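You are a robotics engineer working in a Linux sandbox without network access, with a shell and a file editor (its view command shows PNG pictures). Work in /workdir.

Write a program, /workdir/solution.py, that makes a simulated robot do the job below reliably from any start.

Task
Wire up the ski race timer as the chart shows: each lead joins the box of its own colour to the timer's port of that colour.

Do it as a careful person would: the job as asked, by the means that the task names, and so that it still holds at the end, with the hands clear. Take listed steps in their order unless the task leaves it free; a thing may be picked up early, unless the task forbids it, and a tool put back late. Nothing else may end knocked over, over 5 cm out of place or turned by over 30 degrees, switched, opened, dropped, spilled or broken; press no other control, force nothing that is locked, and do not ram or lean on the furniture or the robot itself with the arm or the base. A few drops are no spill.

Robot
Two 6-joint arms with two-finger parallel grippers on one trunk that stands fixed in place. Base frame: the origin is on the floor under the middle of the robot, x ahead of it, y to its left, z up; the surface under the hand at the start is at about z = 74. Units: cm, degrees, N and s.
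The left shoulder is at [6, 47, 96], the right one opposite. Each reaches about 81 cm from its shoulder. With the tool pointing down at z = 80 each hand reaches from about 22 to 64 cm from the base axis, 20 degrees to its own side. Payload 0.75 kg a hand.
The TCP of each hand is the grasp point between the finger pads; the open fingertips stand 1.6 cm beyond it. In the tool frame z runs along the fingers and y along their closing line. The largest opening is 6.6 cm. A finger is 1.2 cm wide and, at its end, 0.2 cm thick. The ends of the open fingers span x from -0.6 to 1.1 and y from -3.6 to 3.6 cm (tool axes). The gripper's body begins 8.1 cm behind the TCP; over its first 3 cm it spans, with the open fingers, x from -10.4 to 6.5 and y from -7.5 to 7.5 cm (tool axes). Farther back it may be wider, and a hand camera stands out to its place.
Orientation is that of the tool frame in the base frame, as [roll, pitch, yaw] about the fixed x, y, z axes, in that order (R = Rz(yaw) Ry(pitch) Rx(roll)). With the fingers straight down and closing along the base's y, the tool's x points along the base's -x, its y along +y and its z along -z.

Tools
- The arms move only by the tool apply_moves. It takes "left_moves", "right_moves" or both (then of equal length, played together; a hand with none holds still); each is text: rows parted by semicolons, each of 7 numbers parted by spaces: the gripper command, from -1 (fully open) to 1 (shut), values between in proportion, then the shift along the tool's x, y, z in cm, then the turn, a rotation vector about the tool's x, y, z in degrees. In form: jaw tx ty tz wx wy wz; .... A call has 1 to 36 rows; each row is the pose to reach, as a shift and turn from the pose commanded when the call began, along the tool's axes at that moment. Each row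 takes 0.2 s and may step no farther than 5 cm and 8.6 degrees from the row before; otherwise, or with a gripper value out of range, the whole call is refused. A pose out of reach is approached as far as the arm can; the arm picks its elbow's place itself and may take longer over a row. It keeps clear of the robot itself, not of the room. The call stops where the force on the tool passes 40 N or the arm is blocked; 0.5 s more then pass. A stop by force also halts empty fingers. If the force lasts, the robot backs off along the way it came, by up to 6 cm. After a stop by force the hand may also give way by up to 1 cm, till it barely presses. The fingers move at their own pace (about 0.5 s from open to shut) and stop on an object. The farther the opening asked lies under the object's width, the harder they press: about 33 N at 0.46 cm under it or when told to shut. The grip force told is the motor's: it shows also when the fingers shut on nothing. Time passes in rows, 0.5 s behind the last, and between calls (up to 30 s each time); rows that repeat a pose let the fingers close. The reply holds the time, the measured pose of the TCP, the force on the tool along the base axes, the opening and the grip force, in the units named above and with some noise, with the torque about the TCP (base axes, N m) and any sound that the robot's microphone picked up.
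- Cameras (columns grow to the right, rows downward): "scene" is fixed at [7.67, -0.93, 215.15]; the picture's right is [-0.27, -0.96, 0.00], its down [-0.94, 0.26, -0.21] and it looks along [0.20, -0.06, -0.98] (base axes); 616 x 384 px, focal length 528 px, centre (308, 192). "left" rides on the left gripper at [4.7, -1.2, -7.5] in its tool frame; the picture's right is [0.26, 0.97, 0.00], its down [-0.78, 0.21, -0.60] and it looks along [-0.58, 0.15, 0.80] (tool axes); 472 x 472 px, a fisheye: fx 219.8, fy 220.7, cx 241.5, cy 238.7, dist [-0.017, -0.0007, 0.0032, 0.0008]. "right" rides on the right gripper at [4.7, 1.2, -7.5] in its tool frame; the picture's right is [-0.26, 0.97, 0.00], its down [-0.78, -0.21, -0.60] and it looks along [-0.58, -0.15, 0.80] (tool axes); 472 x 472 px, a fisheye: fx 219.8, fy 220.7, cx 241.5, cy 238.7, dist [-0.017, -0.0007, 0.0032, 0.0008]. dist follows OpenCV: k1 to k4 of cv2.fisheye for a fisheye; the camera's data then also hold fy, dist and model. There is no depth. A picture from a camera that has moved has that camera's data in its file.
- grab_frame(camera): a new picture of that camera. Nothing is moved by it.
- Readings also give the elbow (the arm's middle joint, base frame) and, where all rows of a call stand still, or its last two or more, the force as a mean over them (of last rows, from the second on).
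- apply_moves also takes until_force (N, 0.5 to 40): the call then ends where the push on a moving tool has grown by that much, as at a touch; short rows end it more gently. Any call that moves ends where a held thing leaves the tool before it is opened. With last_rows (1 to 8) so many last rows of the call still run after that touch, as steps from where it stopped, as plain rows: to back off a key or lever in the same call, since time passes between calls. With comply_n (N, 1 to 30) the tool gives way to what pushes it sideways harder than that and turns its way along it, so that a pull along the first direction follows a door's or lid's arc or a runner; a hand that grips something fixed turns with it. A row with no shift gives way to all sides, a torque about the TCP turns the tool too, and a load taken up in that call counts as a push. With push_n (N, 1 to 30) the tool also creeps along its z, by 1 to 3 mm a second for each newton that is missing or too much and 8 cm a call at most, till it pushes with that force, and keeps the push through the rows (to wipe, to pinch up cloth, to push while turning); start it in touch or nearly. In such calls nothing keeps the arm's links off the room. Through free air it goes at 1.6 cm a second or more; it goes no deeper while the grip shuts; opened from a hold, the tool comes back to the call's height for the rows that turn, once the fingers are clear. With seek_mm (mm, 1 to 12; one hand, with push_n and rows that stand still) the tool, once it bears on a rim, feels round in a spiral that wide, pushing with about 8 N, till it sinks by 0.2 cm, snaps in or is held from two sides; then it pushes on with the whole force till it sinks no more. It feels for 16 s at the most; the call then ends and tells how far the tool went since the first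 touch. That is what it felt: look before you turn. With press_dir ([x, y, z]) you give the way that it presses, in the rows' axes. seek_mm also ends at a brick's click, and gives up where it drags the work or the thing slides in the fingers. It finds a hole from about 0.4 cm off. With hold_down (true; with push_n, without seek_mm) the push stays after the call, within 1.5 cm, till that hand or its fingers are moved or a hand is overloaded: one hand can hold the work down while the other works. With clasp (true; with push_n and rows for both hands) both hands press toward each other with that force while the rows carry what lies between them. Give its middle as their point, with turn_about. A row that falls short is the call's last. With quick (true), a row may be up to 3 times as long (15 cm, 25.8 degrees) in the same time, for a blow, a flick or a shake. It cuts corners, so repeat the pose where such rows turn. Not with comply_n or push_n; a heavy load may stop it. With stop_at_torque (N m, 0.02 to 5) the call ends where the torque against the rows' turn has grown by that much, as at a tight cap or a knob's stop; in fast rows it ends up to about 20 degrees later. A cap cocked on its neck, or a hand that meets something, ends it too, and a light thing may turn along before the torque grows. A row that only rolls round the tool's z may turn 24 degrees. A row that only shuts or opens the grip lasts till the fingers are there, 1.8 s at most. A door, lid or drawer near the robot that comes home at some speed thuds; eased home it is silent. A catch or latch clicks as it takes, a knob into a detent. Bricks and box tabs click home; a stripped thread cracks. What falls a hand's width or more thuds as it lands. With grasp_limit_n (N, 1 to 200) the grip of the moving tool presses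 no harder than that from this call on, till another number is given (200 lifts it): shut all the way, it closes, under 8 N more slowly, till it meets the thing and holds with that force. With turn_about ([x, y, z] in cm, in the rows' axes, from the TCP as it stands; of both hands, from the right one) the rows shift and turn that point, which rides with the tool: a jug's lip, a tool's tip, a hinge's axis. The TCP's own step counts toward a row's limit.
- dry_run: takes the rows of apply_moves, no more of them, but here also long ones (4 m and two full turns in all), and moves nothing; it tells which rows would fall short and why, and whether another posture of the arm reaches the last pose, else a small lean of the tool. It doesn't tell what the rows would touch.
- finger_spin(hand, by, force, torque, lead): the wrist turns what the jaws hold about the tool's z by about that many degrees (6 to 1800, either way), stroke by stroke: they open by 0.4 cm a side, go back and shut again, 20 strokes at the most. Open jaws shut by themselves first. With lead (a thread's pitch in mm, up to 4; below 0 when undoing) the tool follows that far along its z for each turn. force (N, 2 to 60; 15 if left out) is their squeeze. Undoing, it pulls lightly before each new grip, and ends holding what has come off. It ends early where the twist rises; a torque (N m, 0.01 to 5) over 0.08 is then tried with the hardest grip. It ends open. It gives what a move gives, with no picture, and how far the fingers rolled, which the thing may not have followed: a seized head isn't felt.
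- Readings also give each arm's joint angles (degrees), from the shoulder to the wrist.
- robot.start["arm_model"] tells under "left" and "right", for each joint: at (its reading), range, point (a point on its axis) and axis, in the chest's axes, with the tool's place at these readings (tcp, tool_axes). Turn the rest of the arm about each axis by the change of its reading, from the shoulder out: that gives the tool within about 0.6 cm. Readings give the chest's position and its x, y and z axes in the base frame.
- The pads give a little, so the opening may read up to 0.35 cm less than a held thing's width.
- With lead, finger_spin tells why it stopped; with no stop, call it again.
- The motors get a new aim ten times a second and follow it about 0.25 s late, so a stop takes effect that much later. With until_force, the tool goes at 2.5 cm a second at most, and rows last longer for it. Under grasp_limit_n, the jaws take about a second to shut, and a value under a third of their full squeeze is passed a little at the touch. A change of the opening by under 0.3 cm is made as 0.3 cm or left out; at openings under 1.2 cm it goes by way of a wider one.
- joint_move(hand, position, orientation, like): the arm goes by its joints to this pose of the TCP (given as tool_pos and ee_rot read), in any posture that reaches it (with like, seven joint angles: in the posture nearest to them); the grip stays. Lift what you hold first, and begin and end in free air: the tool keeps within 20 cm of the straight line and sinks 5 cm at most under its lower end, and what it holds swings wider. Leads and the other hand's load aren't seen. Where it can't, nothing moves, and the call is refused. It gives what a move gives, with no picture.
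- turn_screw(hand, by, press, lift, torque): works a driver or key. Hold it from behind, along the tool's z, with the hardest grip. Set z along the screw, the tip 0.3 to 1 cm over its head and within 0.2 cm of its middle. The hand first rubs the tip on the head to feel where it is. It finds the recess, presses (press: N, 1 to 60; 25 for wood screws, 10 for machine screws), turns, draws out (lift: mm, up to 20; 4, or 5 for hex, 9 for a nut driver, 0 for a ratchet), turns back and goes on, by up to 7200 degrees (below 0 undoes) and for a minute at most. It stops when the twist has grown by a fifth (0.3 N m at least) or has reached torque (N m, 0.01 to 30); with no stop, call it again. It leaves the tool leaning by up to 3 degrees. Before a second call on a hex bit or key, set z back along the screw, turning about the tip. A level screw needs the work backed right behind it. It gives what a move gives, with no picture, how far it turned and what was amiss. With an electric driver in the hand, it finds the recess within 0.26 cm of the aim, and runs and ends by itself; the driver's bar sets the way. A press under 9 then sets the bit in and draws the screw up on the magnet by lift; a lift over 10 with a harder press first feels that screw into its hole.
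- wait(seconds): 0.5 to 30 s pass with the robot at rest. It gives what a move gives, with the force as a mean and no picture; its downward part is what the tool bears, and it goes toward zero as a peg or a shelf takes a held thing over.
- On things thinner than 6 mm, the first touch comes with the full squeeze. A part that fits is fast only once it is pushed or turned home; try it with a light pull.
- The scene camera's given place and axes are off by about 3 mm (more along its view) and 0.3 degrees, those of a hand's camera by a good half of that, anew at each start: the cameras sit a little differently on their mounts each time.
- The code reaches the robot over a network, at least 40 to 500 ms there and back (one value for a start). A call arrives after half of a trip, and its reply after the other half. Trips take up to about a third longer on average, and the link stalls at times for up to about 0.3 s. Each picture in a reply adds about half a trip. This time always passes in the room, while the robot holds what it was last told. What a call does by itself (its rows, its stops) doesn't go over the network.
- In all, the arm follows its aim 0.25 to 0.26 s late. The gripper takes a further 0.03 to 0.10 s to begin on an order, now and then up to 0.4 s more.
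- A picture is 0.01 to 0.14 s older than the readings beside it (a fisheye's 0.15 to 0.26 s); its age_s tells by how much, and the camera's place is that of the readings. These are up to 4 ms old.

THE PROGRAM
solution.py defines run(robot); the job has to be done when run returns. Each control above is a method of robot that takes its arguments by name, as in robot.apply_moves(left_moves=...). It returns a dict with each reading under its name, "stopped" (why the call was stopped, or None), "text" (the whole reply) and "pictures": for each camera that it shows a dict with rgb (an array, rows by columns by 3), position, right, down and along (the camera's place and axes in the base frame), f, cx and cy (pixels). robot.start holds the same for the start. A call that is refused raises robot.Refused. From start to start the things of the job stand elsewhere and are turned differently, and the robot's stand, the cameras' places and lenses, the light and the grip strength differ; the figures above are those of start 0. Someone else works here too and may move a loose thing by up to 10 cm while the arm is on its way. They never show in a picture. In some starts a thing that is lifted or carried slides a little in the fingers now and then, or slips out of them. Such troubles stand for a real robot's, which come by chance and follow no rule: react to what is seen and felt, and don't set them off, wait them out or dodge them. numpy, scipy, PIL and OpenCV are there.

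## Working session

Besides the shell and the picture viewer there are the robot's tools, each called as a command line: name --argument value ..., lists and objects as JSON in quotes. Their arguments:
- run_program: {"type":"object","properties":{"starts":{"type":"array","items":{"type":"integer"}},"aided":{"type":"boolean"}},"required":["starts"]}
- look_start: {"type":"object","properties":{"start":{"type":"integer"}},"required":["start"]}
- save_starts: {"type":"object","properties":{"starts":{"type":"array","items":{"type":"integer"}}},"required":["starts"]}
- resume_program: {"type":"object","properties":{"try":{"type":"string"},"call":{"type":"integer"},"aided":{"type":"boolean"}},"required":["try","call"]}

Start 0 reads:
time_s: 0.0
left_tool_pos: [27.53, 9.19, 107.52]
left_ee_rot: [179.3, -0.4, -180.0]
left_contact_force: [-0.3, 0.3, 0.3]
left_torque: [0.01, -0.04, -0.01]
left_width: 6.61
left_grip_force: 0.1
left_joint angles: [60.3, 16.3, 0.0, 65.4, 0.0, 99.1, 60.3]
left_elbow: [13.01, 34.72, 123.1]
right_tool_pos: [29.34, -19.87, 111.4]
right_ee_rot: [-179.5, -0.4, -179.9]
right_contact_force: [-0.1, 0.3, 0.3]
right_torque: [0.01, 0.02, 0.04]
right_width: 6.61
right_grip_force: 0.0
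right_joint angles: [49.3, 1.0, 0.0, 78.4, 0.0, 101.2, 49.2]
right_elbow: [10.31, -42.12, 125.9]
chest position: [0.0, -0.0, 96.0]
chest axes: [[1.0, 0.0004, 0.0], [-0.0004, 1.0, 0.0], [0.0, 0.0, 1.0]]
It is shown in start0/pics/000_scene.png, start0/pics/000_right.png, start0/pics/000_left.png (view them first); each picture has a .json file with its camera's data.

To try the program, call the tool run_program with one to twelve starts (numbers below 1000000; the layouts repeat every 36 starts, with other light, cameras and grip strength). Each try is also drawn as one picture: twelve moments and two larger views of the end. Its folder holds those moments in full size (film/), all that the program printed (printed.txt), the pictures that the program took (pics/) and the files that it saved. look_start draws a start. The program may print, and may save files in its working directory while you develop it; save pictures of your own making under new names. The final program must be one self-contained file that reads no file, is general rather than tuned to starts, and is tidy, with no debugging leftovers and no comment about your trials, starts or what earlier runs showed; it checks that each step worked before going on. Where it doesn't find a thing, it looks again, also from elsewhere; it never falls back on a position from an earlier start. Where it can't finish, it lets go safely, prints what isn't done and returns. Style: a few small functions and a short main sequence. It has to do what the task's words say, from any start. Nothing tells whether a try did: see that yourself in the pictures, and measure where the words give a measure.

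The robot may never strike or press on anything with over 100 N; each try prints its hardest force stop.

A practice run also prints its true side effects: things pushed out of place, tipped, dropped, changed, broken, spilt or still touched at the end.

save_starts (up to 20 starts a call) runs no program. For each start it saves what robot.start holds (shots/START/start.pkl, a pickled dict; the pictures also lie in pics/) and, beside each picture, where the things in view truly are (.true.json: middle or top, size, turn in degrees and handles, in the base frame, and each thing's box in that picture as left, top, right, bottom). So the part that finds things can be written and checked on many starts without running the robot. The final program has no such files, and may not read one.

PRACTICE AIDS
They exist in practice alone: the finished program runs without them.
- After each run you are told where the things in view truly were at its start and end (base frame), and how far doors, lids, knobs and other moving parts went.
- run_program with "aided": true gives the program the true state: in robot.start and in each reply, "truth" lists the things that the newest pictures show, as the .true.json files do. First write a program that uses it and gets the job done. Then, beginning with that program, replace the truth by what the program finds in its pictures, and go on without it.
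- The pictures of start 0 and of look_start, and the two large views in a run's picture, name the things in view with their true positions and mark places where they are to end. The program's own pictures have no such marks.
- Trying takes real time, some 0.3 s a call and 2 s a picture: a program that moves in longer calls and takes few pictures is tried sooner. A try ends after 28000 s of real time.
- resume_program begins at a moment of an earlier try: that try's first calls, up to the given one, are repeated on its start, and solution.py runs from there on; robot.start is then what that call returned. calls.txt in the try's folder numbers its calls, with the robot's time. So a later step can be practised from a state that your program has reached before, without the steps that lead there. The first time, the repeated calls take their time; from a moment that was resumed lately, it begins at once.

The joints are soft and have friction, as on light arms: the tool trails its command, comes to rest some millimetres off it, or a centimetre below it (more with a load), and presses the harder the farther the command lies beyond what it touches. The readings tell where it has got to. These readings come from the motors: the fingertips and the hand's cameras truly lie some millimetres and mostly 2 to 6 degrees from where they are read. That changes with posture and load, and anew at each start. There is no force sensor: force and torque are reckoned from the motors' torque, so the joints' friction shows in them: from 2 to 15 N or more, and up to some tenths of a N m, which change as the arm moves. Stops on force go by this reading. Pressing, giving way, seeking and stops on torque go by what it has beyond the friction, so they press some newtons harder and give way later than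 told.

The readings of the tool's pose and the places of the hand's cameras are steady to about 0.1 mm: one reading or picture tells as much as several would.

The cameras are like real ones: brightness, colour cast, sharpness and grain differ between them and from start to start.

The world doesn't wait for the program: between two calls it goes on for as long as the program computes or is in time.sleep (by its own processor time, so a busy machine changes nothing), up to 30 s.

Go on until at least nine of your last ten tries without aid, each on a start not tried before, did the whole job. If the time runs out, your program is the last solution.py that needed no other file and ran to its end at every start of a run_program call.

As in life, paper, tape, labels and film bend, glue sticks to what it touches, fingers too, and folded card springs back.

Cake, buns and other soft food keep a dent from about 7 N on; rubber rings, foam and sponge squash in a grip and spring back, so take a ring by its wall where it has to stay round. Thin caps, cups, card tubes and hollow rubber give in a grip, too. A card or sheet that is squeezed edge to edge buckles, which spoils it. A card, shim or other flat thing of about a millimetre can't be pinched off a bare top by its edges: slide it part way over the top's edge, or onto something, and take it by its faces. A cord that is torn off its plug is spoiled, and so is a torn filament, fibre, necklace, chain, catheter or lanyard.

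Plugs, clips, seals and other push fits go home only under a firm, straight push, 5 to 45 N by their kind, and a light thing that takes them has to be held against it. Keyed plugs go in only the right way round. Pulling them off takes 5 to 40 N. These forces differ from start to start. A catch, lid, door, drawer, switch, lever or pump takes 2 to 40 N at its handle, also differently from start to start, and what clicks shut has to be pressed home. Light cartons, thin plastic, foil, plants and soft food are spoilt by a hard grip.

```bash
cd /workdir; ls -laR . | head -50; cat start0/pics/*.json; nproc; free -g; python3 -c "import cv2, scipy, numpy; print(cv2.__version__, scipy.__version__, numpy.__version__)"; pip list 2>/dev/null
```

```text
.:
total 16
drwxr-xr-x  4 agent agent 4096 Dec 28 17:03 .
drwxr-xr-x 22 root  root  4096 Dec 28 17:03 ..
drwxr-xr-x  2 agent agent 4096 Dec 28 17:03 pics
drwxr-xr-x  3 agent agent 4096 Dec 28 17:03 start0

./pics:
total 8
drwxr-xr-x 2 agent agent 4096 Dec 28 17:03 .
drwxr-xr-x 4 agent agent 4096 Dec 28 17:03 ..

./start0:
total 12
drwxr-xr-x 3 agent agent 4096 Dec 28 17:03 .
drwxr-xr-x 4 agent agent 4096 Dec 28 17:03 ..
drwxr-xr-x 2 agent agent 4096 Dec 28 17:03 pics

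./start0/pics:
total 932
drwxr-xr-x 2 agent agent   4096 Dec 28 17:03 .
drwxr-xr-x 3 agent agent   4096 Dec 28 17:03 ..
-rw-r--r-- 1 agent agent    270 Jan  1  1970 000_left.json
-rw-r--r-- 1 agent agent 284778 Jan  1  1970 000_left.png
-rw-r--r-- 1 agent agent    273 Jan  1  1970 000_right.json
-rw-r--r-- 1 agent agent 271433 Jan  1  1970 000_right.png
-rw-r--r-- 1 agent agent    195 Jan  1  1970 000_scene.json
-rw-r--r-- 1 agent agent 369032 Jan  1  1970 000_scene.png
{"position": [23.05, 7.9, 115.13], "right": [-0.2564, 0.9665, 0.0121], "down": [0.7795, 0.1993, 0.5939], "along": [0.5716, 0.1616, -0.8045], "f": 219.8, "cx": 241.5, "cy": 238.7, "fy": 220.7, "dist": [-0.017, -0.0007, 0.0032, 0.0008], "model": "fisheye", "age_s": 0.227}{"position": [24.7, -18.45, 118.99], "right": [0.2542, 0.967, -0.0107], "down": [0.7797, -0.1984, 0.5939], "along": [0.5723, -0.1593, -0.8045], "f": 219.8, "cx": 241.5, "cy": 238.7, "fy": 220.7, "dist": [-0.017, -0.0007, 0.0032, 0.0008], "model": "fisheye", "age_s": 0.229}{"position": [7.67, -0.93, 215.15], "right": [-0.2654, -0.9641, 0.0], "down": [-0.9429, 0.2596, -0.2087], "along": [0.2012, -0.0554, -0.978], "f": 527.5, "cx": 308.0, "cy": 192.0, "age_s": 0.067}2
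               total        used        free      shared  buff/cache   available
Mem:               3           0           3           0           0           3
Swap:              0           0           0
4.12.0 1.16.1 2.3.5
```

View /workdir/start0/pics/000_scene.png

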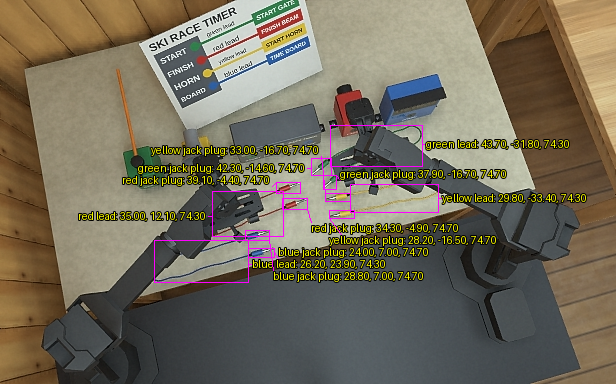

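View /workdir/start0/pics/000_right.png

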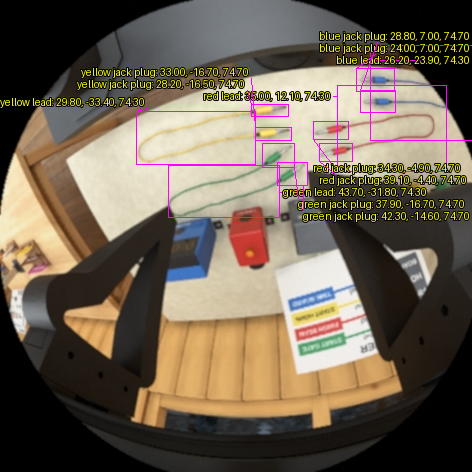

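View /workdir/start0/pics/000_left.png

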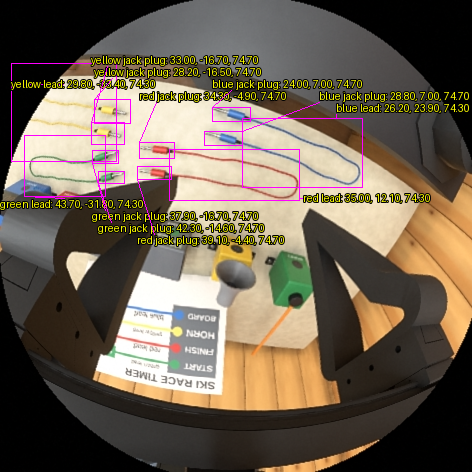

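save_starts --starts '[0,1,2,3,4,5,6,7,8,9,10,11,12,13,14,15,16,17]'

```text
shots/0: start.pkl, pics/000_scene.true.json, pics/000_right.true.json, pics/000_left.true.json
shots/1: start.pkl, pics/000_scene.true.json, pics/000_right.true.json, pics/000_left.true.json
shots/2: start.pkl, pics/000_scene.true.json, pics/000_right.true.json, pics/000_left.true.json
shots/3: start.pkl, pics/000_scene.true.json, pics/000_right.true.json, pics/000_left.true.json
shots/4: start.pkl, pics/000_scene.true.json, pics/000_right.true.json, pics/000_left.true.json
shots/5: start.pkl, pics/000_scene.true.json, pics/000_right.true.json, pics/000_left.true.json
shots/6: start.pkl, pics/000_scene.true.json, pics/000_right.true.json, pics/000_left.true.json
shots/7: start.pkl, pics/000_scene.true.json, pics/000_right.true.json, pics/000_left.true.json
shots/8: start.pkl, pics/000_scene.true.json, pics/000_right.true.json, pics/000_left.true.json
shots/9: start.pkl, pics/000_scene.true.json, pics/000_right.true.json, pics/000_left.true.json
shots/10: start.pkl, pics/000_scene.true.json, pics/000_right.true.json, pics/000_left.true.json
shots/11: start.pkl, pics/000_scene.true.json, pics/000_right.true.json, pics/000_left.true.json
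shots/12: start.pkl, pics/000_scene.true.json, pics/000_right.true.json, pics/000_left.true.json
shots/13: start.pkl, pics/000_scene.true.json, pics/000_right.true.json, pics/000_left.true.json
shots/14: start.pkl, pics/000_scene.true.json, pics/000_right.true.json, pics/000_left.true.json
shots/15: start.pkl, pics/000_scene.true.json, pics/000_right.true.json, pics/000_left.true.json
shots/16: start.pkl, pics/000_scene.true.json, pics/000_right.true.json, pics/000_left.true.json
shots/17: start.pkl, pics/000_scene.true.json, pics/000_right.true.json, pics/000_left.true.json
```

look_start --start 1

```text
time_s: 0.0
left_tool_pos: [33.12, 12.44, 101.86]
left_ee_rot: [179.6, -0.5, 179.9]
left_contact_force: [-0.5, 1.0, -0.3]
left_torque: [0.01, -0.01, -0.02]
left_width: 6.6
left_grip_force: 0.1
left_joint angles: [51.8, 16.4, 0.0, 76.0, 0.2, 88.2, 51.7]
left_elbow: [14.82, 35.91, 123.09]
right_tool_pos: [32.56, -13.9, 103.53]
right_ee_rot: [-179.4, -0.5, -179.9]
right_contact_force: [0.1, 0.1, 0.3]
right_torque: [0.02, 0.03, 0.0]
right_width: 6.6
right_grip_force: 0.1
right_joint angles: [51.3, 13.3, 0.0, 77.2, 0.0, 90.2, 51.1]
right_elbow: [13.99, -37.1, 123.8]
chest position: [0.01, 0.01, 96.0]
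chest axes: [[1.0, 0.0, 0.0], [0.0, 1.0, 0.0], [0.0, 0.0, 1.0]]
pictures: runs/002_start1/pics/000_scene.png, runs/002_start1/pics/000_right.png, runs/002_start1/pics/000_left.png
```

```bash
cd /workdir; cat shots/0/pics/000_scene.true.json; echo; ls shots/0/pics; python3 -c "
import pickle
d=pickle.load(open('shots/0/start.pkl','rb'))
for k,v in d.items():
    if k=='pictures':
        for c,p in v.items(): print(c,{a:(b if a!='rgb' else b.shape) for a,b in p.items()})
    else: print(k,v)
"
```

```text
{"time_s": 0.0, "things": [{"name": "green lead", "centre": [43.7, -31.8, 74.3], "corners": [[39.3, -19.7, 74.7], [43.3, -43.7, 74.2], [46.8, -43.3, 74.2], [43.7, -17.6, 74.7]], "top_z": 74.7, "box": [330, 125, 422, 166]}, {"name": "green jack plug", "centre": [37.9, -16.7, 74.7], "size": [1.5, 1.5, 7.0], "yaw": 26.0, "tilt": 90, "foot_top_z": [73.9, 75.6], "box": [323, 175, 336, 189]}, {"name": "green jack plug", "centre": [42.3, -14.6, 74.7], "size": [1.5, 1.5, 7.0], "yaw": 26.0, "tilt": 90, "foot_top_z": [74.0, 75.5], "box": [311, 158, 331, 175]}, {"name": "red lead", "centre": [35.0, 12.1, 74.3], "corners": [[31.9, 23.4, 74.2], [33.9, -1.6, 74.7], [38.8, -1.2, 74.7], [35.7, 23.9, 74.2]], "top_z": 74.7, "box": [212, 191, 283, 236]}, {"name": "red jack plug", "centre": [34.3, -4.9, 74.7], "size": [1.5, 1.5, 7.0], "yaw": -174.0, "tilt": 90, "foot_top_z": [74.0, 75.5], "box": [282, 198, 307, 209]}, {"name": "red jack plug", "centre": [39.1, -4.4, 74.7], "size": [1.5, 1.5, 7.0], "yaw": 6.0, "tilt": 90, "foot_top_z": [74.0, 75.5], "box": [276, 182, 300, 193]}, {"name": "yellow lead", "centre": [29.8, -33.4, 74.3], "corners": [[27.7, -45.1, 74.2], [30.9, -45.7, 74.2], [32.8, -20.0, 74.7], [28.0, -19.7, 74.7]], "top_z": 74.7, "box": [350, 184, 438, 212]}, {"name": "yellow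 jack plug", "centre": [28.2, -16.5, 74.7], "size": [1.5, 1.5, 7.0], "yaw": 177.0, "tilt": 90, "foot_top_z": [74.0, 75.5], "box": [329, 210, 354, 218]}, {"name": "yellow jack plug", "centre": [33.0, -16.7, 74.7], "size": [1.5, 1.5, 7.0], "yaw": 177.0, "tilt": 90, "foot_top_z": [74.0, 75.5], "box": [325, 193, 350, 201]}, {"name": "blue lead", "centre": [26.2, 23.9, 74.3], "corners": [[24.5, 36.0, 74.2], [23.9, 10.3, 74.7], [28.8, 10.3, 74.7], [27.7, 35.8, 74.2]], "top_z": 74.7, "box": [154, 240, 248, 282]}, {"name": "blue jack plug", "centre": [24.0, 7.0, 74.7], "size": [1.5, 1.5, 7.0], "yaw": 0.0, "tilt": 90, "foot_top_z": [74.0, 75.5], "box": [248, 248, 274, 257]}, {"name": "blue jack plug", "centre": [28.8, 7.0, 74.7], "size": [1.5, 1.5, 7.0], "yaw": 0.0, "tilt": 90, "foot_top_z": [74.0, 75.5], "box": [245, 230, 269, 240]}]}
000_left.json
000_left.png
000_left.true.json
000_right.json
000_right.png
000_right.true.json
000_scene.json
000_scene.png
000_scene.true.json
stopped None
text time_s: 0.0
left_tool_pos: [27.53, 9.19, 107.52]
left_ee_rot: [179.3, -0.4, -180.0]
left_contact_force: [-0.3, 0.3, 0.3]
left_torque: [0.01, -0.04, -0.01]
left_width: 6.61
left_grip_force: 0.1
left_joint angles: [60.3, 16.3, 0.0, 65.4, 0.0, 99.1, 60.3]
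left_elbow: [13.01, 34.72, 123.1]
right_tool_pos: [29.34, -19.87, 111.4]
right_ee_rot: [-179.5, -0.4, -179.9]
right_contact_force: [-0.1, 0.3, 0.3]
right_torque: [0.01, 0.02, 0.04]
right_width: 6.61
right_grip_force: 0.0
right_joint angles: [49.3, 1.0, 0.0, 78.4, 0.0, 101.2, 49.2]
right_elbow: [10.31, -42.12, 125.9]
chest position: [0.0, -0.0, 96.0]
chest axes: [[1.0, 0.0004, 0.0], [-0.0004, 1.0, 0.0], [0.0, 0.0, 1.0]]
time_s 0.0
left_tool_pos [27.53, 9.19, 107.52]
left_ee_rot [179.3, -0.4, -180.0]
left_contact_force [-0.3, 0.3, 0.3]
left_torque [0.01, -0.04, -0.01]
left_width 6.61
left_grip_force 0.1
left_joint angles [60.3, 16.3, 0.0, 65.4, 0.0, 99.1, 60.3]
left_elbow [13.01, 34.72, 123.1]
right_tool_pos [29.34, -19.87, 111.4]
right_ee_rot [-179.5, -0.4, -179.9]
right_contact_force [-0.1, 0.3, 0.3]
right_torque [0.01, 0.02, 0.04]
right_width 6.61
right_grip_force 0.0
right_joint angles [49.3, 1.0, 0.0, 78.4, 0.0, 101.2, 49.2]
right_elbow [10.31, -42.12, 125.9]
chest position [0.0, -0.0, 96.0]
chest axes [[1.0, 0.0004, 0.0], [-0.0004, 1.0, 0.0], [0.0, 0.0, 1.0]]
scene {'position': array([  7.67,  -0.93, 215.15]), 'right': array([-0.2654, -0.9641,  0.    ]), 'down': array([-0.9429,  0.2596, -0.2087]), 'along': array([ 0.2012, -0.0554, -0.978 ]), 'f': 527.5, 'cx': 308.0, 'cy': 192.0, 'age_s': 0.067, 'rgb': (384, 616, 3)}
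right {'position': array([ 24.7 , -18.45, 118.99]), 'right': array([ 0.2542,  0.967 , -0.0107]), 'down': array([ 0.7797, -0.1984,  0.5939]), 'along': array([ 0.5723, -0.1593, -0.8045]), 'f': 219.8, 'cx': 241.5, 'cy': 238.7, 'fy': 220.7, 'dist': array([-0.017 , -0.0007,  0.0032,  0.0008]), 'model': 'fisheye', 'age_s': 0.229, 'rgb': (472, 472, 3)}
left {'position': array([ 23.05,   7.9 , 115.13]), 'right': array([-0.2564,  0.9665,  0.0121]), 'down': array([0.7795, 0.1993, 0.5939]), 'along': array([ 0.5716,  0.1616, -0.8045]), 'f': 219.8, 'cx': 241.5, 'cy': 238.7, 'fy': 220.7, 'dist': array([-0.017 , -0.0007,  0.0032,  0.0008]), 'model': 'fisheye', 'age_s': 0.227, 'rgb': (472, 472, 3)}
arm_model {'left': {'at': [60.33, 16.26, 0.0, 65.4, 0.02, 99.15, 60.28], 'range': [[-175.0, 175.0], [-104.0, 70.0], [0.0, 0.0], [2.0, 178.0], [-175.0, 175.0], [-105.0, 126.0], [-175.0, 175.0]], 'point': [[6.0, 47.0, -4.81], [6.0, 47.0, 0.0], [6.0, 47.0, 0.0], [12.99, 34.73, 27.13], [22.78, 17.54, 30.03], [27.68, 8.94, 31.49], [27.61, 9.07, 21.01]], 'axis': [[0.0, 0.0, -1.0], [0.8689, 0.495, 0.0], [0.0, 0.0, 0.0], [0.8689, 0.495, 0.0], [-0.4898, 0.8597, -0.1451], [0.8689, 0.495, -0.0003], [0.0072, -0.0121, 0.9999]], 'slides': [False, False, False, False, False, False, False], 'tcp': [27.54, 9.18, 11.51], 'tool_axes': [[-1.0, 0.0, 0.0064], [0.0001, 0.9999, 0.0121], [-0.0064, 0.0121, -0.9999]]}, 'right': {'at': [49.33, 1.05, 0.0, 78.43, -0.02, 101.15, 49.22], 'range': [[-175.0, 175.0], [-104.0, 70.0], [0.0, 0.0], [2.0, 178.0], [-175.0, 175.0], [-105.0, 126.0], [-175.0, 175.0]], 'point': [[6.0, -47.0, -4.8], [6.0, -47.0, 0.0], [6.0, -47.0, 0.0], [10.24, -42.07, 29.89], [23.05, -27.15, 33.54], [29.46, -19.7, 35.37], [29.39, -19.79, 24.89]], 'axis': [[0.0, 0.0, 1.0], [-0.7585, 0.6517, 0.0], [0.0, 0.0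, 0.0], [-0.7585, 0.6517, 0.0], [0.6407, 0.7457, 0.1827], [-0.7585, 0.6517, -0.0003], [-0.0069, -0.0085, -0.9999]], 'slides': [False, False, False, False, False, False, False], 'tcp': [29.33, -19.87, 15.39], 'tool_axes': [[-1.0, -0.0012, 0.0061], [-0.0012, 1.0, -0.0085], [-0.0061, -0.0085, -0.9999]]}}
```

save_starts --starts '[18,19,20,21,22,23,24,25,26,27,28,29,30,31,32,33,34,35]'

```text
shots/18: start.pkl, pics/000_scene.true.json, pics/000_right.true.json, pics/000_left.true.json
shots/19: start.pkl, pics/000_scene.true.json, pics/000_right.true.json, pics/000_left.true.json
shots/20: start.pkl, pics/000_scene.true.json, pics/000_right.true.json, pics/000_left.true.json
shots/21: start.pkl, pics/000_scene.true.json, pics/000_right.true.json, pics/000_left.true.json
shots/22: start.pkl, pics/000_scene.true.json, pics/000_right.true.json, pics/000_left.true.json
shots/23: start.pkl, pics/000_scene.true.json, pics/000_right.true.json, pics/000_left.true.json
shots/24: start.pkl, pics/000_scene.true.json, pics/000_right.true.json, pics/000_left.true.json
shots/25: start.pkl, pics/000_scene.true.json, pics/000_right.true.json, pics/000_left.true.json
shots/26: start.pkl, pics/000_scene.true.json, pics/000_right.true.json, pics/000_left.true.json
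shots/27: start.pkl, pics/000_scene.true.json, pics/000_right.true.json, pics/000_left.true.json
shots/28: start.pkl, pics/000_scene.true.json, pics/000_right.true.json, pics/000_left.true.json
shots/29: start.pkl, pics/000_scene.true.json, pics/000_right.true.json, pics/000_left.true.json
shots/30: start.pkl, pics/000_scene.true.json, pics/000_right.true.json, pics/000_left.true.json
shots/31: start.pkl, pics/000_scene.true.json, pics/000_right.true.json, pics/000_left.true.json
shots/32: start.pkl, pics/000_scene.true.json, pics/000_right.true.json, pics/000_left.true.json
shots/33: start.pkl, pics/000_scene.true.json, pics/000_right.true.json, pics/000_left.true.json
shots/34: start.pkl, pics/000_scene.true.json, pics/000_right.true.json, pics/000_left.true.json
shots/35: start.pkl, pics/000_scene.true.json, pics/000_right.true.json, pics/000_left.true.json
```

```bash
cd /workdir; mkdir -p v; cat > mont.py <<'E'
import pickle, numpy as np, cv2, sys
def load(s): return pickle.load(open(f'shots/{s}/start.pkl','rb'))
if __name__=='__main__':
    for k in range(0,36,6):
        ims=[]
        for s in range(k,k+6):
            im=load(s)['pictures']['scene']['rgb'].copy()
            im=cv2.resize(im,None,fx=1.4,fy=1.4,interpolation=cv2.INTER_CUBIC)
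            cv2.putText(im,str(s),(5,25),0,1,(255,255,0),2)
            ims.append(im)
        m=np.vstack([np.hstack(ims[i:i+2]) for i in (0,2,4)])
        cv2.imwrite(f'v/m{k}.png',m[...,::-1])
E
python3 mont.py
```

```text
(no output)
```

View /workdir/v/m0.png

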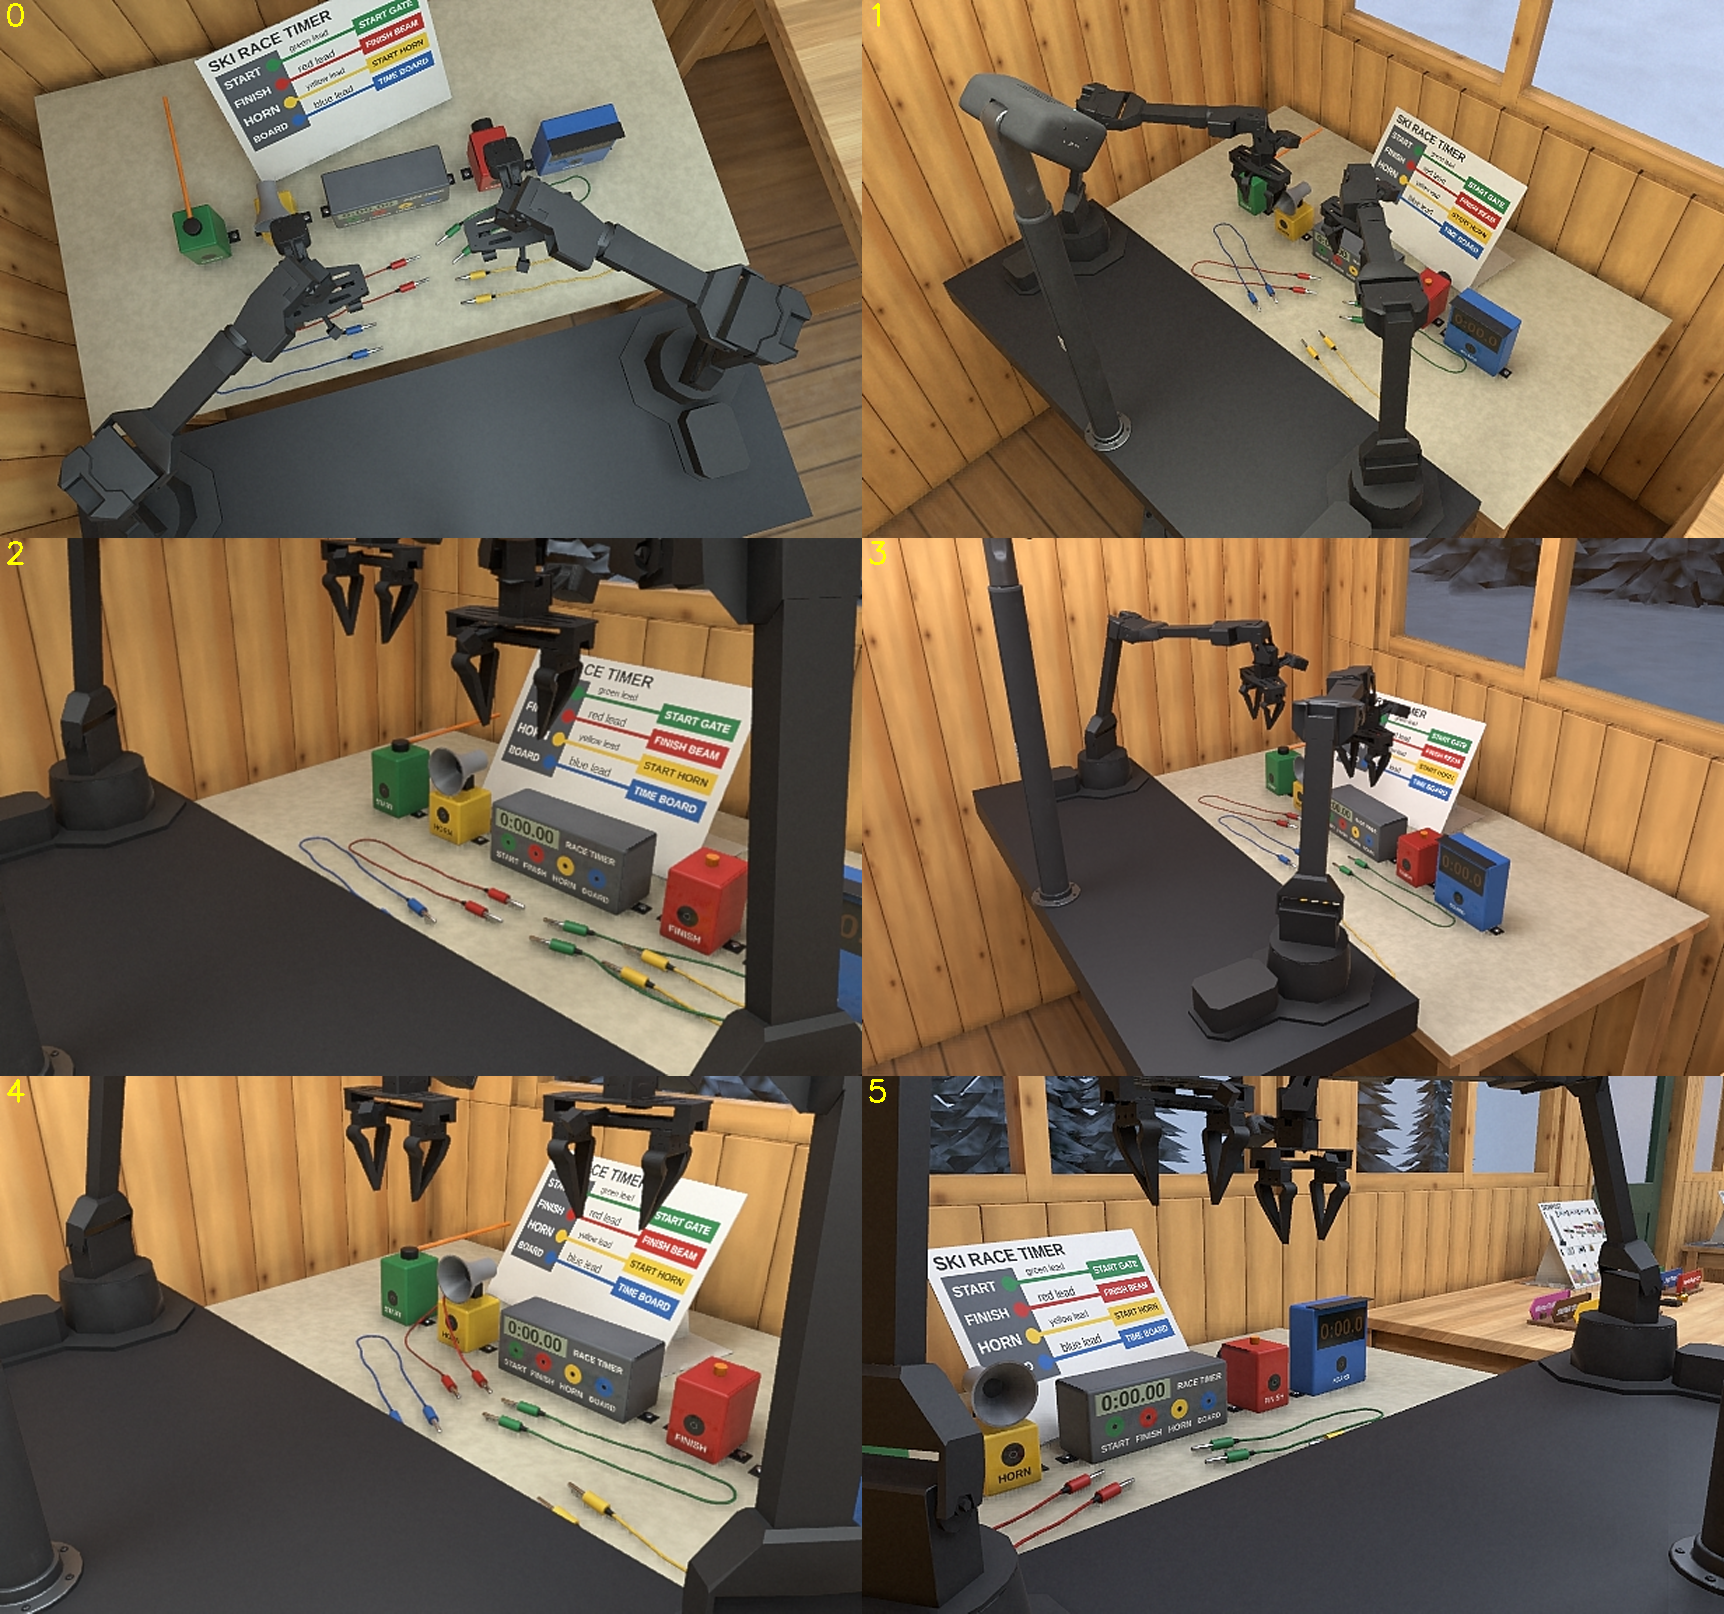

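```bash
cd /workdir; cat > layout.py <<'E'
import json, numpy as np, cv2, pickle
from mont import load
col={'green':(0,160,0),'red':(0,0,220),'yellow':(0,190,220),'blue':(220,80,0)}
ims=[]
names=set()
for s in range(36):
    th={}
    for c in ('scene','left','right'):
        for t in json.load(open(f'shots/{s}/pics/000_{c}.true.json'))['things']:
            th[(t['name'],tuple(t['centre']))]=t
            names.add(t['name'])
    d=load(s)
    im=np.full((200,400,3),255,np.uint8)
    P=lambda p:(int(200-p[1]*3.6),int(200-(p[0]-10)*3.6))
    for t in th.values():
        k=t['name'].split()[0]
        if 'corners' in t:
            cv2.polylines(im,[np.array([P(p) for p in t['corners']])],True,col[k],1)
        else:
            a=np.radians(t['yaw']);u=np.array([-np.sin(a),np.cos(a),0])*3.5
            c=np.array(t['centre'])
            cv2.line(im,P(c-u),P(c+u),col[k],3)
    cv2.putText(im,str(s),(5,20),0,.6,(0,0,0),1)
    cv2.rectangle(im,(0,0),(399,199),(0,0,0),1)
    cv2.line(im,P((20,-55)),P((20,55)),(128,128,128),1)
    cv2.line(im,P((50,-55)),P((50,55)),(128,128,128),1)
    ims.append(im)
    pl=[t for t in th.values() if 'plug' in t['name']]
    print(s,len(pl),'z',sorted(set(t['centre'][2] for t in pl)),'tilt',sorted(set(t['tilt'] for t in pl)),'x',min(t['centre'][0] for t in pl),max(t['centre'][0] for t in pl),'y',min(t['centre'][1] for t in pl),max(t['centre'][1] for t in pl),'topz',max(t.get('top_z',0) for t in th.values()),'cam',d['pictures']['scene']['position'],d['pictures']['scene']['f'],d['pictures']['scene']['rgb'].shape, d['chest position'], d['pictures']['left']['f'],d['pictures']['left']['rgb'].shape,d['pictures']['left'].get('model'))
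print(names)
cv2.imwrite('v/lay.png',np.vstack([np.hstack(ims[i:i+4]) for i in range(0,36,4)]))
E
python3 layout.py
```

```text
0 8 z [74.7] tilt [90] x 24.0 42.3 y -16.7 7.0 topz 74.7 cam [  7.67  -0.93 215.15] 527.5 (384, 616, 3) [0.0, -0.0, 96.0] 219.8 (472, 472, 3) fisheye
1 8 z [74.7, 74.8] tilt [89, 90] x 26.1 44.0 y -10.9 10.1 topz 74.8 cam [-50.56 -79.86 208.2 ] 527.5 (384, 616, 3) [0.01, 0.01, 96.0] 219.8 (472, 472, 3) fisheye
2 8 z [74.7] tilt [90] x 25.9 43.0 y -19.7 8.2 topz 74.7 cam [-28.38 -55.15 126.94] 527.5 (384, 616, 3) [-0.0, 0.01, 96.01] 219.8 (472, 472, 3) fisheye
3 8 z [74.7] tilt [90] x 25.1 45.5 y -17.1 18.1 topz 74.7 cam [ -47.03 -125.35  159.28] 527.5 (384, 616, 3) [0.0, 0.01, 96.0] 219.8 (472, 472, 3) fisheye
4 8 z [74.7] tilt [90] x 26.4 43.2 y -18.3 11.1 topz 82.1 cam [-28.05 -55.41 126.67] 527.5 (384, 616, 3) [-0.01, 0.01, 96.0] 219.8 (472, 472, 3) fisheye
5 8 z [74.7] tilt [90] x 24.7 44.1 y -15.9 15.4 topz 74.8 cam [-31.64  56.2  111.08] 527.5 (384, 616, 3) [-0.0, 0.01, 96.01] 219.8 (472, 472, 3) fisheyeTraceback (most recent call last):
  File "/workdir/layout.py", line 22, in <module>
    cv2.line(im,P(c-u),P(c+u),col[k],3)
                              ~~~^^^
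KeyError: 'wiring'
```

View /workdir/v/lay.png

```text
The path /workdir/v/lay.png does not exist. Please provide a valid path.
```

```bash
cd /workdir; sed -i "s/        k=t\['name'\].split()\[0\]/        k=t['name'].split()[0]\n        if k not in col or not ('plug' in t['name'] or 'lead' in t['name']): print('   ',t); continue/" layout.py; python3 layout.py
```

```text
0 8 z [74.7] tilt [90] x 24.0 42.3 y -16.7 7.0 topz 74.7 cam [  7.67  -0.93 215.15] 527.5 (384, 616, 3) [0.0, -0.0, 96.0] 219.8 (472, 472, 3) fisheye
1 8 z [74.7, 74.8] tilt [89, 90] x 26.1 44.0 y -10.9 10.1 topz 74.8 cam [-50.56 -79.86 208.2 ] 527.5 (384, 616, 3) [0.01, 0.01, 96.0] 219.8 (472, 472, 3) fisheye
2 8 z [74.7] tilt [90] x 25.9 43.0 y -19.7 8.2 topz 74.7 cam [-28.38 -55.15 126.94] 527.5 (384, 616, 3) [-0.0, 0.01, 96.01] 219.8 (472, 472, 3) fisheye
3 8 z [74.7] tilt [90] x 25.1 45.5 y -17.1 18.1 topz 74.7 cam [ -47.03 -125.35  159.28] 527.5 (384, 616, 3) [0.0, 0.01, 96.0] 219.8 (472, 472, 3) fisheye
4 8 z [74.7] tilt [90] x 26.4 43.2 y -18.3 11.1 topz 82.1 cam [-28.05 -55.41 126.67] 527.5 (384, 616, 3) [-0.01, 0.01, 96.0] 219.8 (472, 472, 3) fisheye
5 8 z [74.7] tilt [90] x 24.7 44.1 y -15.9 15.4 topz 74.8 cam [-31.64  56.2  111.08] 527.5 (384, 616, 3) [-0.0, 0.01, 96.01] 219.8 (472, 472, 3) fisheye
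    {'name': 'wiring chart', 'centre': [75.2, 7.3, 87.3], 'size': [42.0, 19.3, 26.5], 'yaw': -106.0, 'tilt': 0, 'foot_top_z': [74.0, 100.5], 'box': [253, 256, 424, 403]}
6 8 z [74.7] tilt [90] x 24.7 42.6 y -9.2 18.9 topz 82.1 cam [-59.86 -50.28 154.54] 527.5 (384, 616, 3) [-0.01, 0.01, 96.01] 219.8 (472, 472, 3) fisheye
7 8 z [74.7] tilt [90] x 26.9 46.1 y -18.7 19.1 topz 74.7 cam [ 24.5    1.08 182.9 ] 403.0 (384, 616, 3) [0.02, -0.01, 96.0] 219.8 (472, 472, 3) fisheye
8 8 z [74.7] tilt [90] x 25.1 44.2 y -4.8 17.6 topz 75.1 cam [-27.4  -95.81 139.71] 527.5 (384, 616, 3) [0.01, 0.0, 96.01] 219.8 (472, 472, 3) fisheye
    {'name': 'wiring chart', 'centre': [71.7, -3.7, 87.3], 'size': [42.0, 19.3, 26.5], 'yaw': -84.0, 'tilt': 0, 'foot_top_z': [74.0, 100.5], 'box': [227, 257, 421, 414]}
9 8 z [74.7, 74.8] tilt [90] x 25.3 46.5 y -18.3 17.1 topz 74.8 cam [-25.92  44.57 140.25] 443.2 (384, 616, 3) [0.0, 0.01, 95.99] 219.8 (472, 472, 3) fisheye
10 8 z [74.7] tilt [90] x 24.0 44.3 y -16.4 13.6 topz 74.7 cam [-13.89  -0.26 149.11] 239.1 (384, 616, 3) [0.01, 0.01, 95.99] 219.8 (472, 472, 3) fisheye
11 8 z [74.7] tilt [90] x 32.8 49.2 y -22.6 5.8 topz 74.7 cam [  9.54 -37.07 212.98] 527.5 (384, 616, 3) [0.01, 0.0, 96.0] 219.8 (472, 472, 3) fisheye
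12 8 z [74.7] tilt [90] x 29.2 50.9 y -15.6 11.7 topz 74.7 cam [ 30.43  -5.94 182.73] 309.7 (384, 616, 3) [0.01, 0.02, 95.99] 219.8 (472, 472, 3) fisheye
13 8 z [74.7] tilt [90] x 30.4 49.2 y 6.8 25.6 topz 74.7 cam [-17.78 -90.51 135.78] 527.5 (384, 616, 3) [-0.0, -0.0, 95.97] 219.8 (472, 472, 3) fisheye
14 8 z [74.7] tilt [90] x 25.0 43.9 y -5.4 20.5 topz 74.7 cam [ 21.38  -5.05 179.87] 372.5 (384, 616, 3) [-0.01, -0.01, 96.01] 219.8 (472, 472, 3) fisheye
15 8 z [74.7, 74.8] tilt [90] x 29.3 48.2 y -19.8 0.3 topz 74.7 cam [  5.78 -84.9  128.2 ] 509.4 (384, 616, 3) [-0.0, 0.01, 96.0] 219.8 (472, 472, 3) fisheye
16 8 z [74.7] tilt [90] x 26.0 44.7 y -16.4 14.5 topz 74.7 cam [ 10.62  -5.73 216.3 ] 527.5 (384, 616, 3) [0.01, -0.0, 96.0] 219.8 (472, 472, 3) fisheye
    {'name': 'wiring chart', 'centre': [71.0, 10.3, 87.3], 'size': [42.0, 19.3, 26.5], 'yaw': -75.0, 'tilt': 0, 'foot_top_z': [74.0, 100.5], 'box': [295, 247, 436, 379]}
17 8 z [74.7, 74.8] tilt [90] x 24.7 43.6 y -10.8 11.1 topz 74.8 cam [ 14.45  -1.03 180.94] 418.3 (384, 616, 3) [0.0, -0.0, 96.0] 219.8 (472, 472, 3) fisheye
    {'name': 'wiring chart', 'centre': [74.3, 1.3, 87.3], 'size': [42.0, 19.3, 26.5], 'yaw': -83.0, 'tilt': 0, 'foot_top_z': [74.0, 100.5], 'box': [259, 248, 438, 396]}
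18 8 z [74.7] tilt [90] x 25.6 45.1 y -18.3 7.0 topz 74.7 cam [ 11.39 -38.44 209.25] 527.5 (384, 616, 3) [0.0, -0.0, 95.99] 219.8 (472, 472, 3) fisheye
19 8 z [74.7] tilt [90] x 30.1 47.1 y -26.2 6.5 topz 74.7 cam [-22.96  41.82 126.72] 507.9 (384, 616, 3) [0.01, -0.02, 96.02] 219.8 (472, 472, 3) fisheye
20 8 z [74.7] tilt [90] x 28.8 50.7 y -20.7 10.7 topz 74.8 cam [ -1.09 -81.35 114.69] 451.0 (384, 616, 3) [0.01, -0.01, 95.99] 219.8 (472, 472, 3) fisheye
21 8 z [74.7] tilt [90] x 30.9 48.3 y -16.8 12.7 topz 74.9 cam [ 16.35  28.94 210.35] 527.5 (384, 616, 3) [-0.0, -0.02, 96.01] 219.8 (472, 472, 3) fisheye
22 8 z [74.7] tilt [90] x 28.6 44.1 y -20.1 13.4 topz 74.7 cam [ 19.4   -9.35 184.03] 383.6 (384, 616, 3) [-0.0, 0.0, 96.01] 219.8 (472, 472, 3) fisheye
23 8 z [74.7] tilt [90] x 26.4 43.5 y -8.8 15.8 topz 74.7 cam [-30.11  53.78 121.08] 527.5 (384, 616, 3) [-0.0, 0.01, 95.99] 219.8 (472, 472, 3) fisheye
24 8 z [74.7, 74.8] tilt [90] x 32.3 49.2 y -27.2 -0.7 topz 74.8 cam [ 22.23  -7.37 181.17] 377.2 (384, 616, 3) [-0.0, -0.01, 95.99] 219.8 (472, 472, 3) fisheye
25 8 z [74.7] tilt [90] x 31.6 51.0 y -6.9 19.8 topz 74.7 cam [ 30.04   4.15 180.72] 316.9 (384, 616, 3) [-0.01, -0.01, 96.0] 219.8 (472, 472, 3) fisheye
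26 8 z [74.7, 74.8] tilt [90] x 28.8 47.8 y -22.1 11.3 topz 74.8 cam [-29.3   46.46 107.29] 492.1 (384, 616, 3) [-0.01, 0.0, 95.98] 219.8 (472, 472, 3) fisheye
27 8 z [74.7] tilt [90] x 24.4 40.6 y -11.1 16.7 topz 74.7 cam [-29.9  45.6 144.5] 515.4 (384, 616, 3) [-0.01, -0.02, 96.0] 219.8 (472, 472, 3) fisheye
28 8 z [74.7] tilt [90] x 25.5 43.3 y -9.1 13.8 topz 74.9 cam [ 34.91  60.03 160.42] 421.6 (384, 616, 3) [-0.0, -0.01, 96.0] 219.8 (472, 472, 3) fisheye
29 8 z [74.7] tilt [90] x 22.9 39.2 y -11.2 25.1 topz 75.9 cam [ 25.99  60.33 166.02] 440.2 (384, 616, 3) [0.01, 0.01, 95.99] 219.8 (472, 472, 3) fisheye
    {'name': 'wiring chart', 'centre': [69.9, 8.2, 87.3], 'size': [42.0, 19.3, 26.5], 'yaw': -80.0, 'tilt': 0, 'foot_top_z': [74.0, 100.5], 'box': [266, 248, 433, 390]}
30 8 z [74.7] tilt [90] x 24.6 45.5 y -17.2 17.8 topz 74.7 cam [ -2.07  19.75 211.49] 527.5 (384, 616, 3) [0.0, -0.01, 96.0] 219.8 (472, 472, 3) fisheye
    {'name': 'wiring chart', 'centre': [76.2, 19.8, 87.3], 'size': [42.0, 19.3, 26.5], 'yaw': -90.0, 'tilt': 0, 'foot_top_z': [74.0, 100.5], 'box': [292, 254, 429, 401]}
31 8 z [74.7] tilt [90] x 30.8 50.9 y -4.8 21.6 topz 74.7 cam [ 21.94  12.64 182.29] 423.2 (384, 616, 3) [0.01, -0.01, 96.01] 219.8 (472, 472, 3) fisheye
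32 8 z [74.7] tilt [90] x 24.6 40.9 y -6.8 13.0 topz 74.7 cam [  5.93  -9.81 214.9 ] 527.5 (384, 616, 3) [-0.0, 0.0, 96.0] 219.8 (472, 472, 3) fisheye
33 8 z [74.7] tilt [90] x 30.5 47.7 y -19.8 3.7 topz 74.7 cam [ 11.03  -4.84 213.05] 527.5 (384, 616, 3) [-0.01, -0.01, 96.0] 219.8 (472, 472, 3) fisheye
34 8 z [74.7] tilt [90] x 26.1 44.8 y -15.3 14.8 topz 74.7 cam [  0.85 -76.   122.69] 477.6 (384, 616, 3) [-0.0, 0.01, 96.0] 219.8 (472, 472, 3) fisheye
35 8 z [74.7] tilt [90] x 25.1 42.6 y -10.0 14.6 topz 74.7 cam [  6.27 -70.78 137.13] 477.9 (384, 616, 3) [-0.01, 0.0, 95.98] 219.8 (472, 472, 3) fisheye
{'yellow lead', 'yellow jack plug', 'blue jack plug', 'blue lead', 'green lead', 'red lead', 'green jack plug', 'red jack plug', 'wiring chart'}
```

View /workdir/v/lay.png

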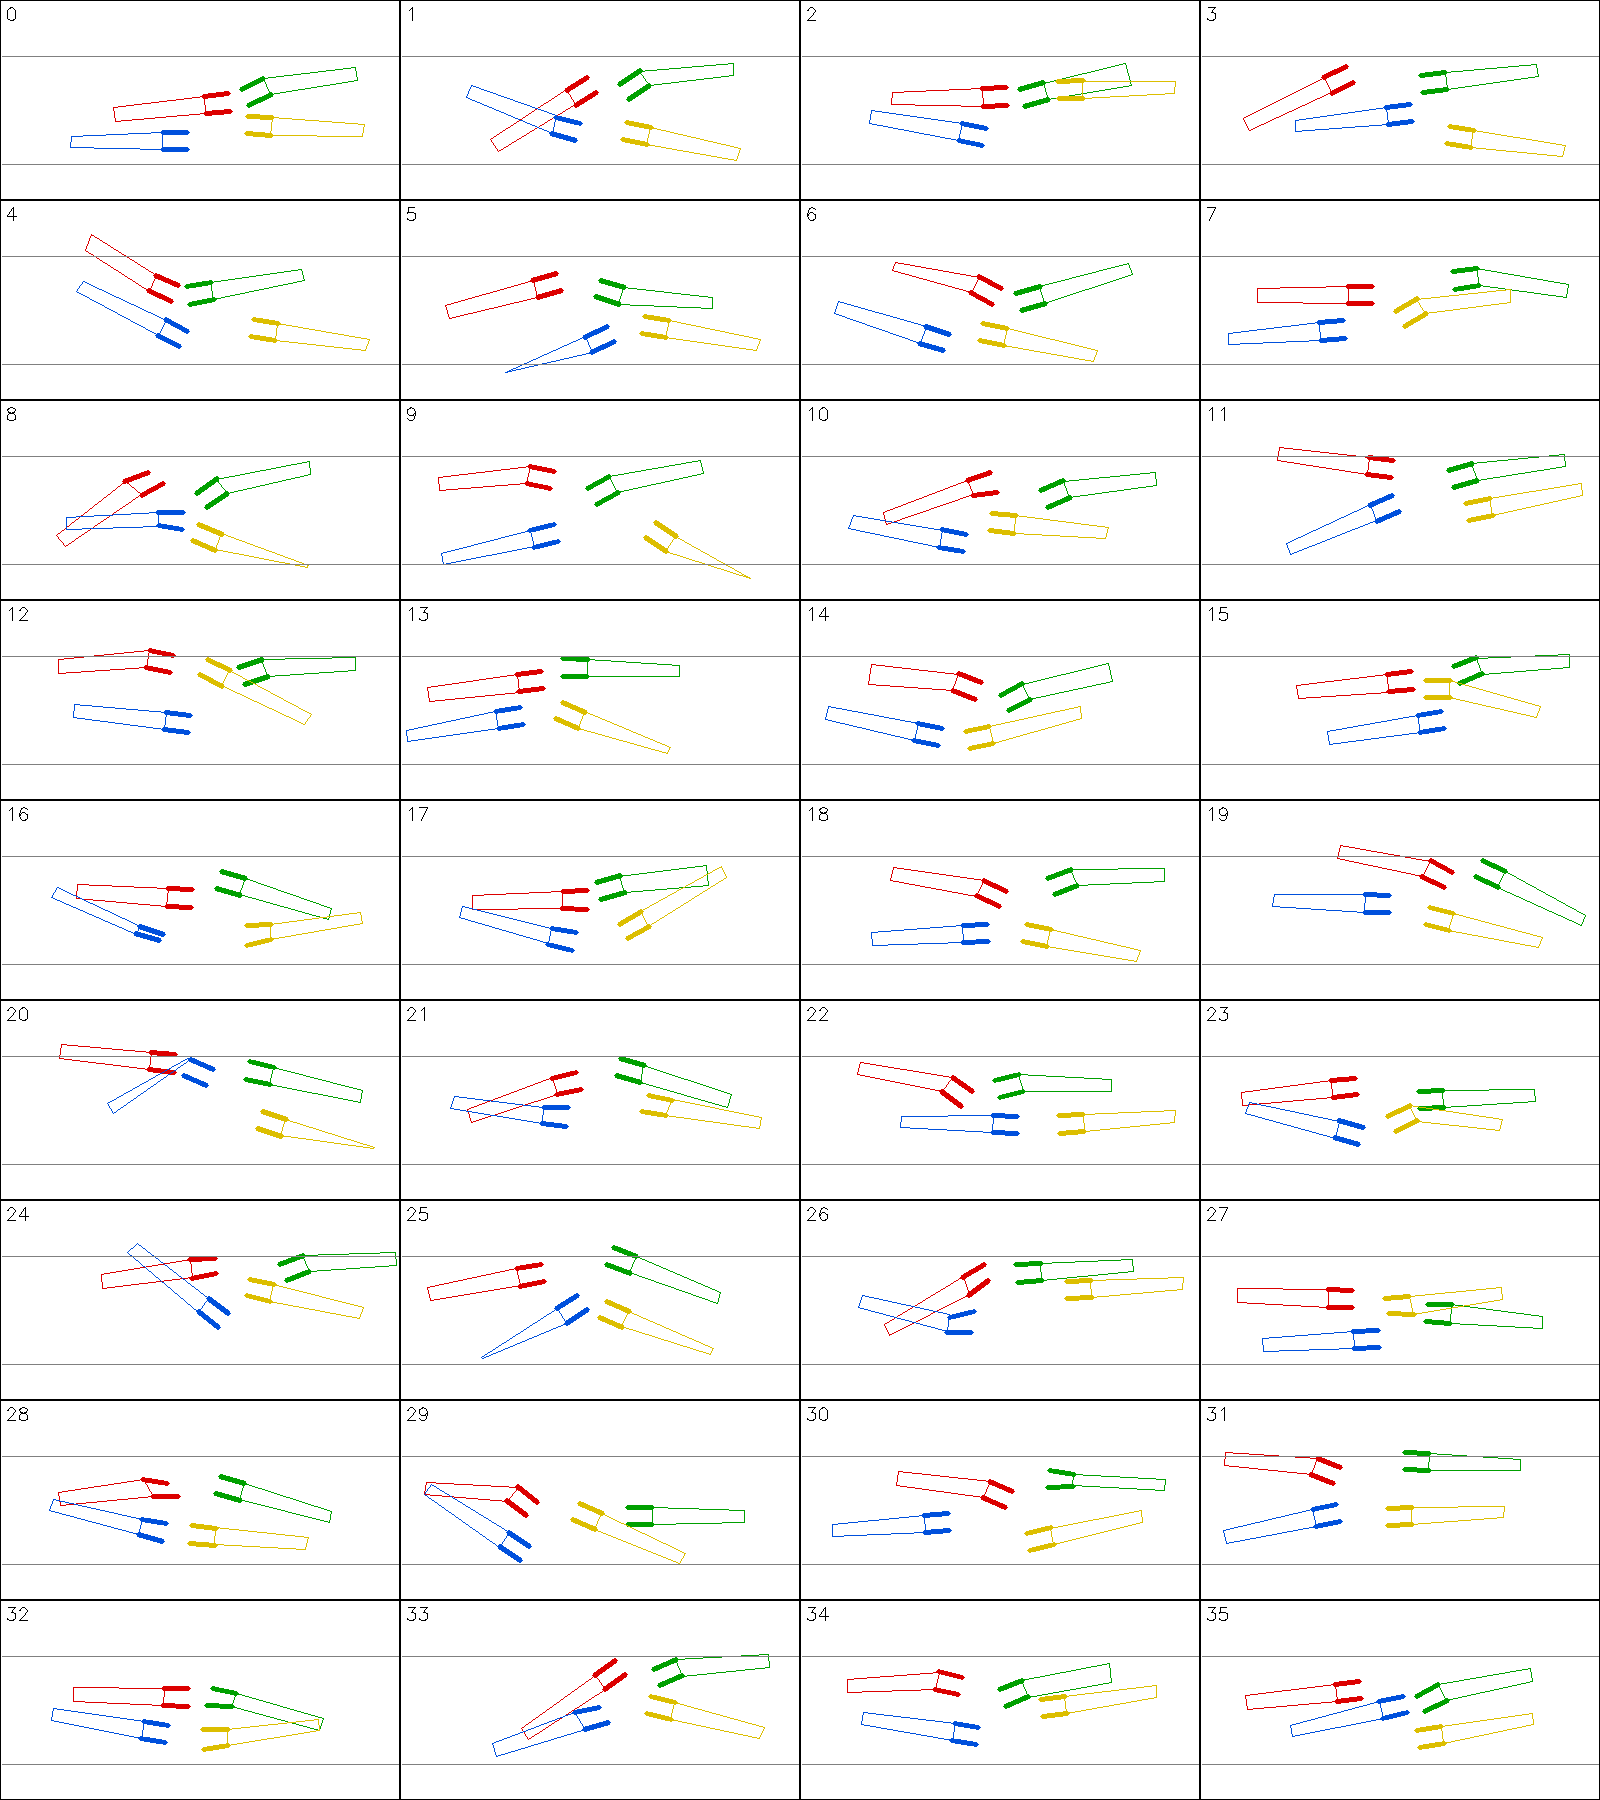

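```bash
cd /workdir; cat > m2.py <<'E'
from mont import *
for k in (6,21):
    ims=[]
    for s in range(k,k+15):
        im=load(s)['pictures']['scene']['rgb'].copy()
        cv2.putText(im,str(s),(5,25),0,1,(255,255,0),2)
        ims.append(im)
    m=np.vstack([np.hstack(ims[i:i+3]) for i in range(0,15,3)])
    cv2.imwrite(f'v/m{k}.png',m[...,::-1])
E
python3 m2.py
```

```text
(no output)
```

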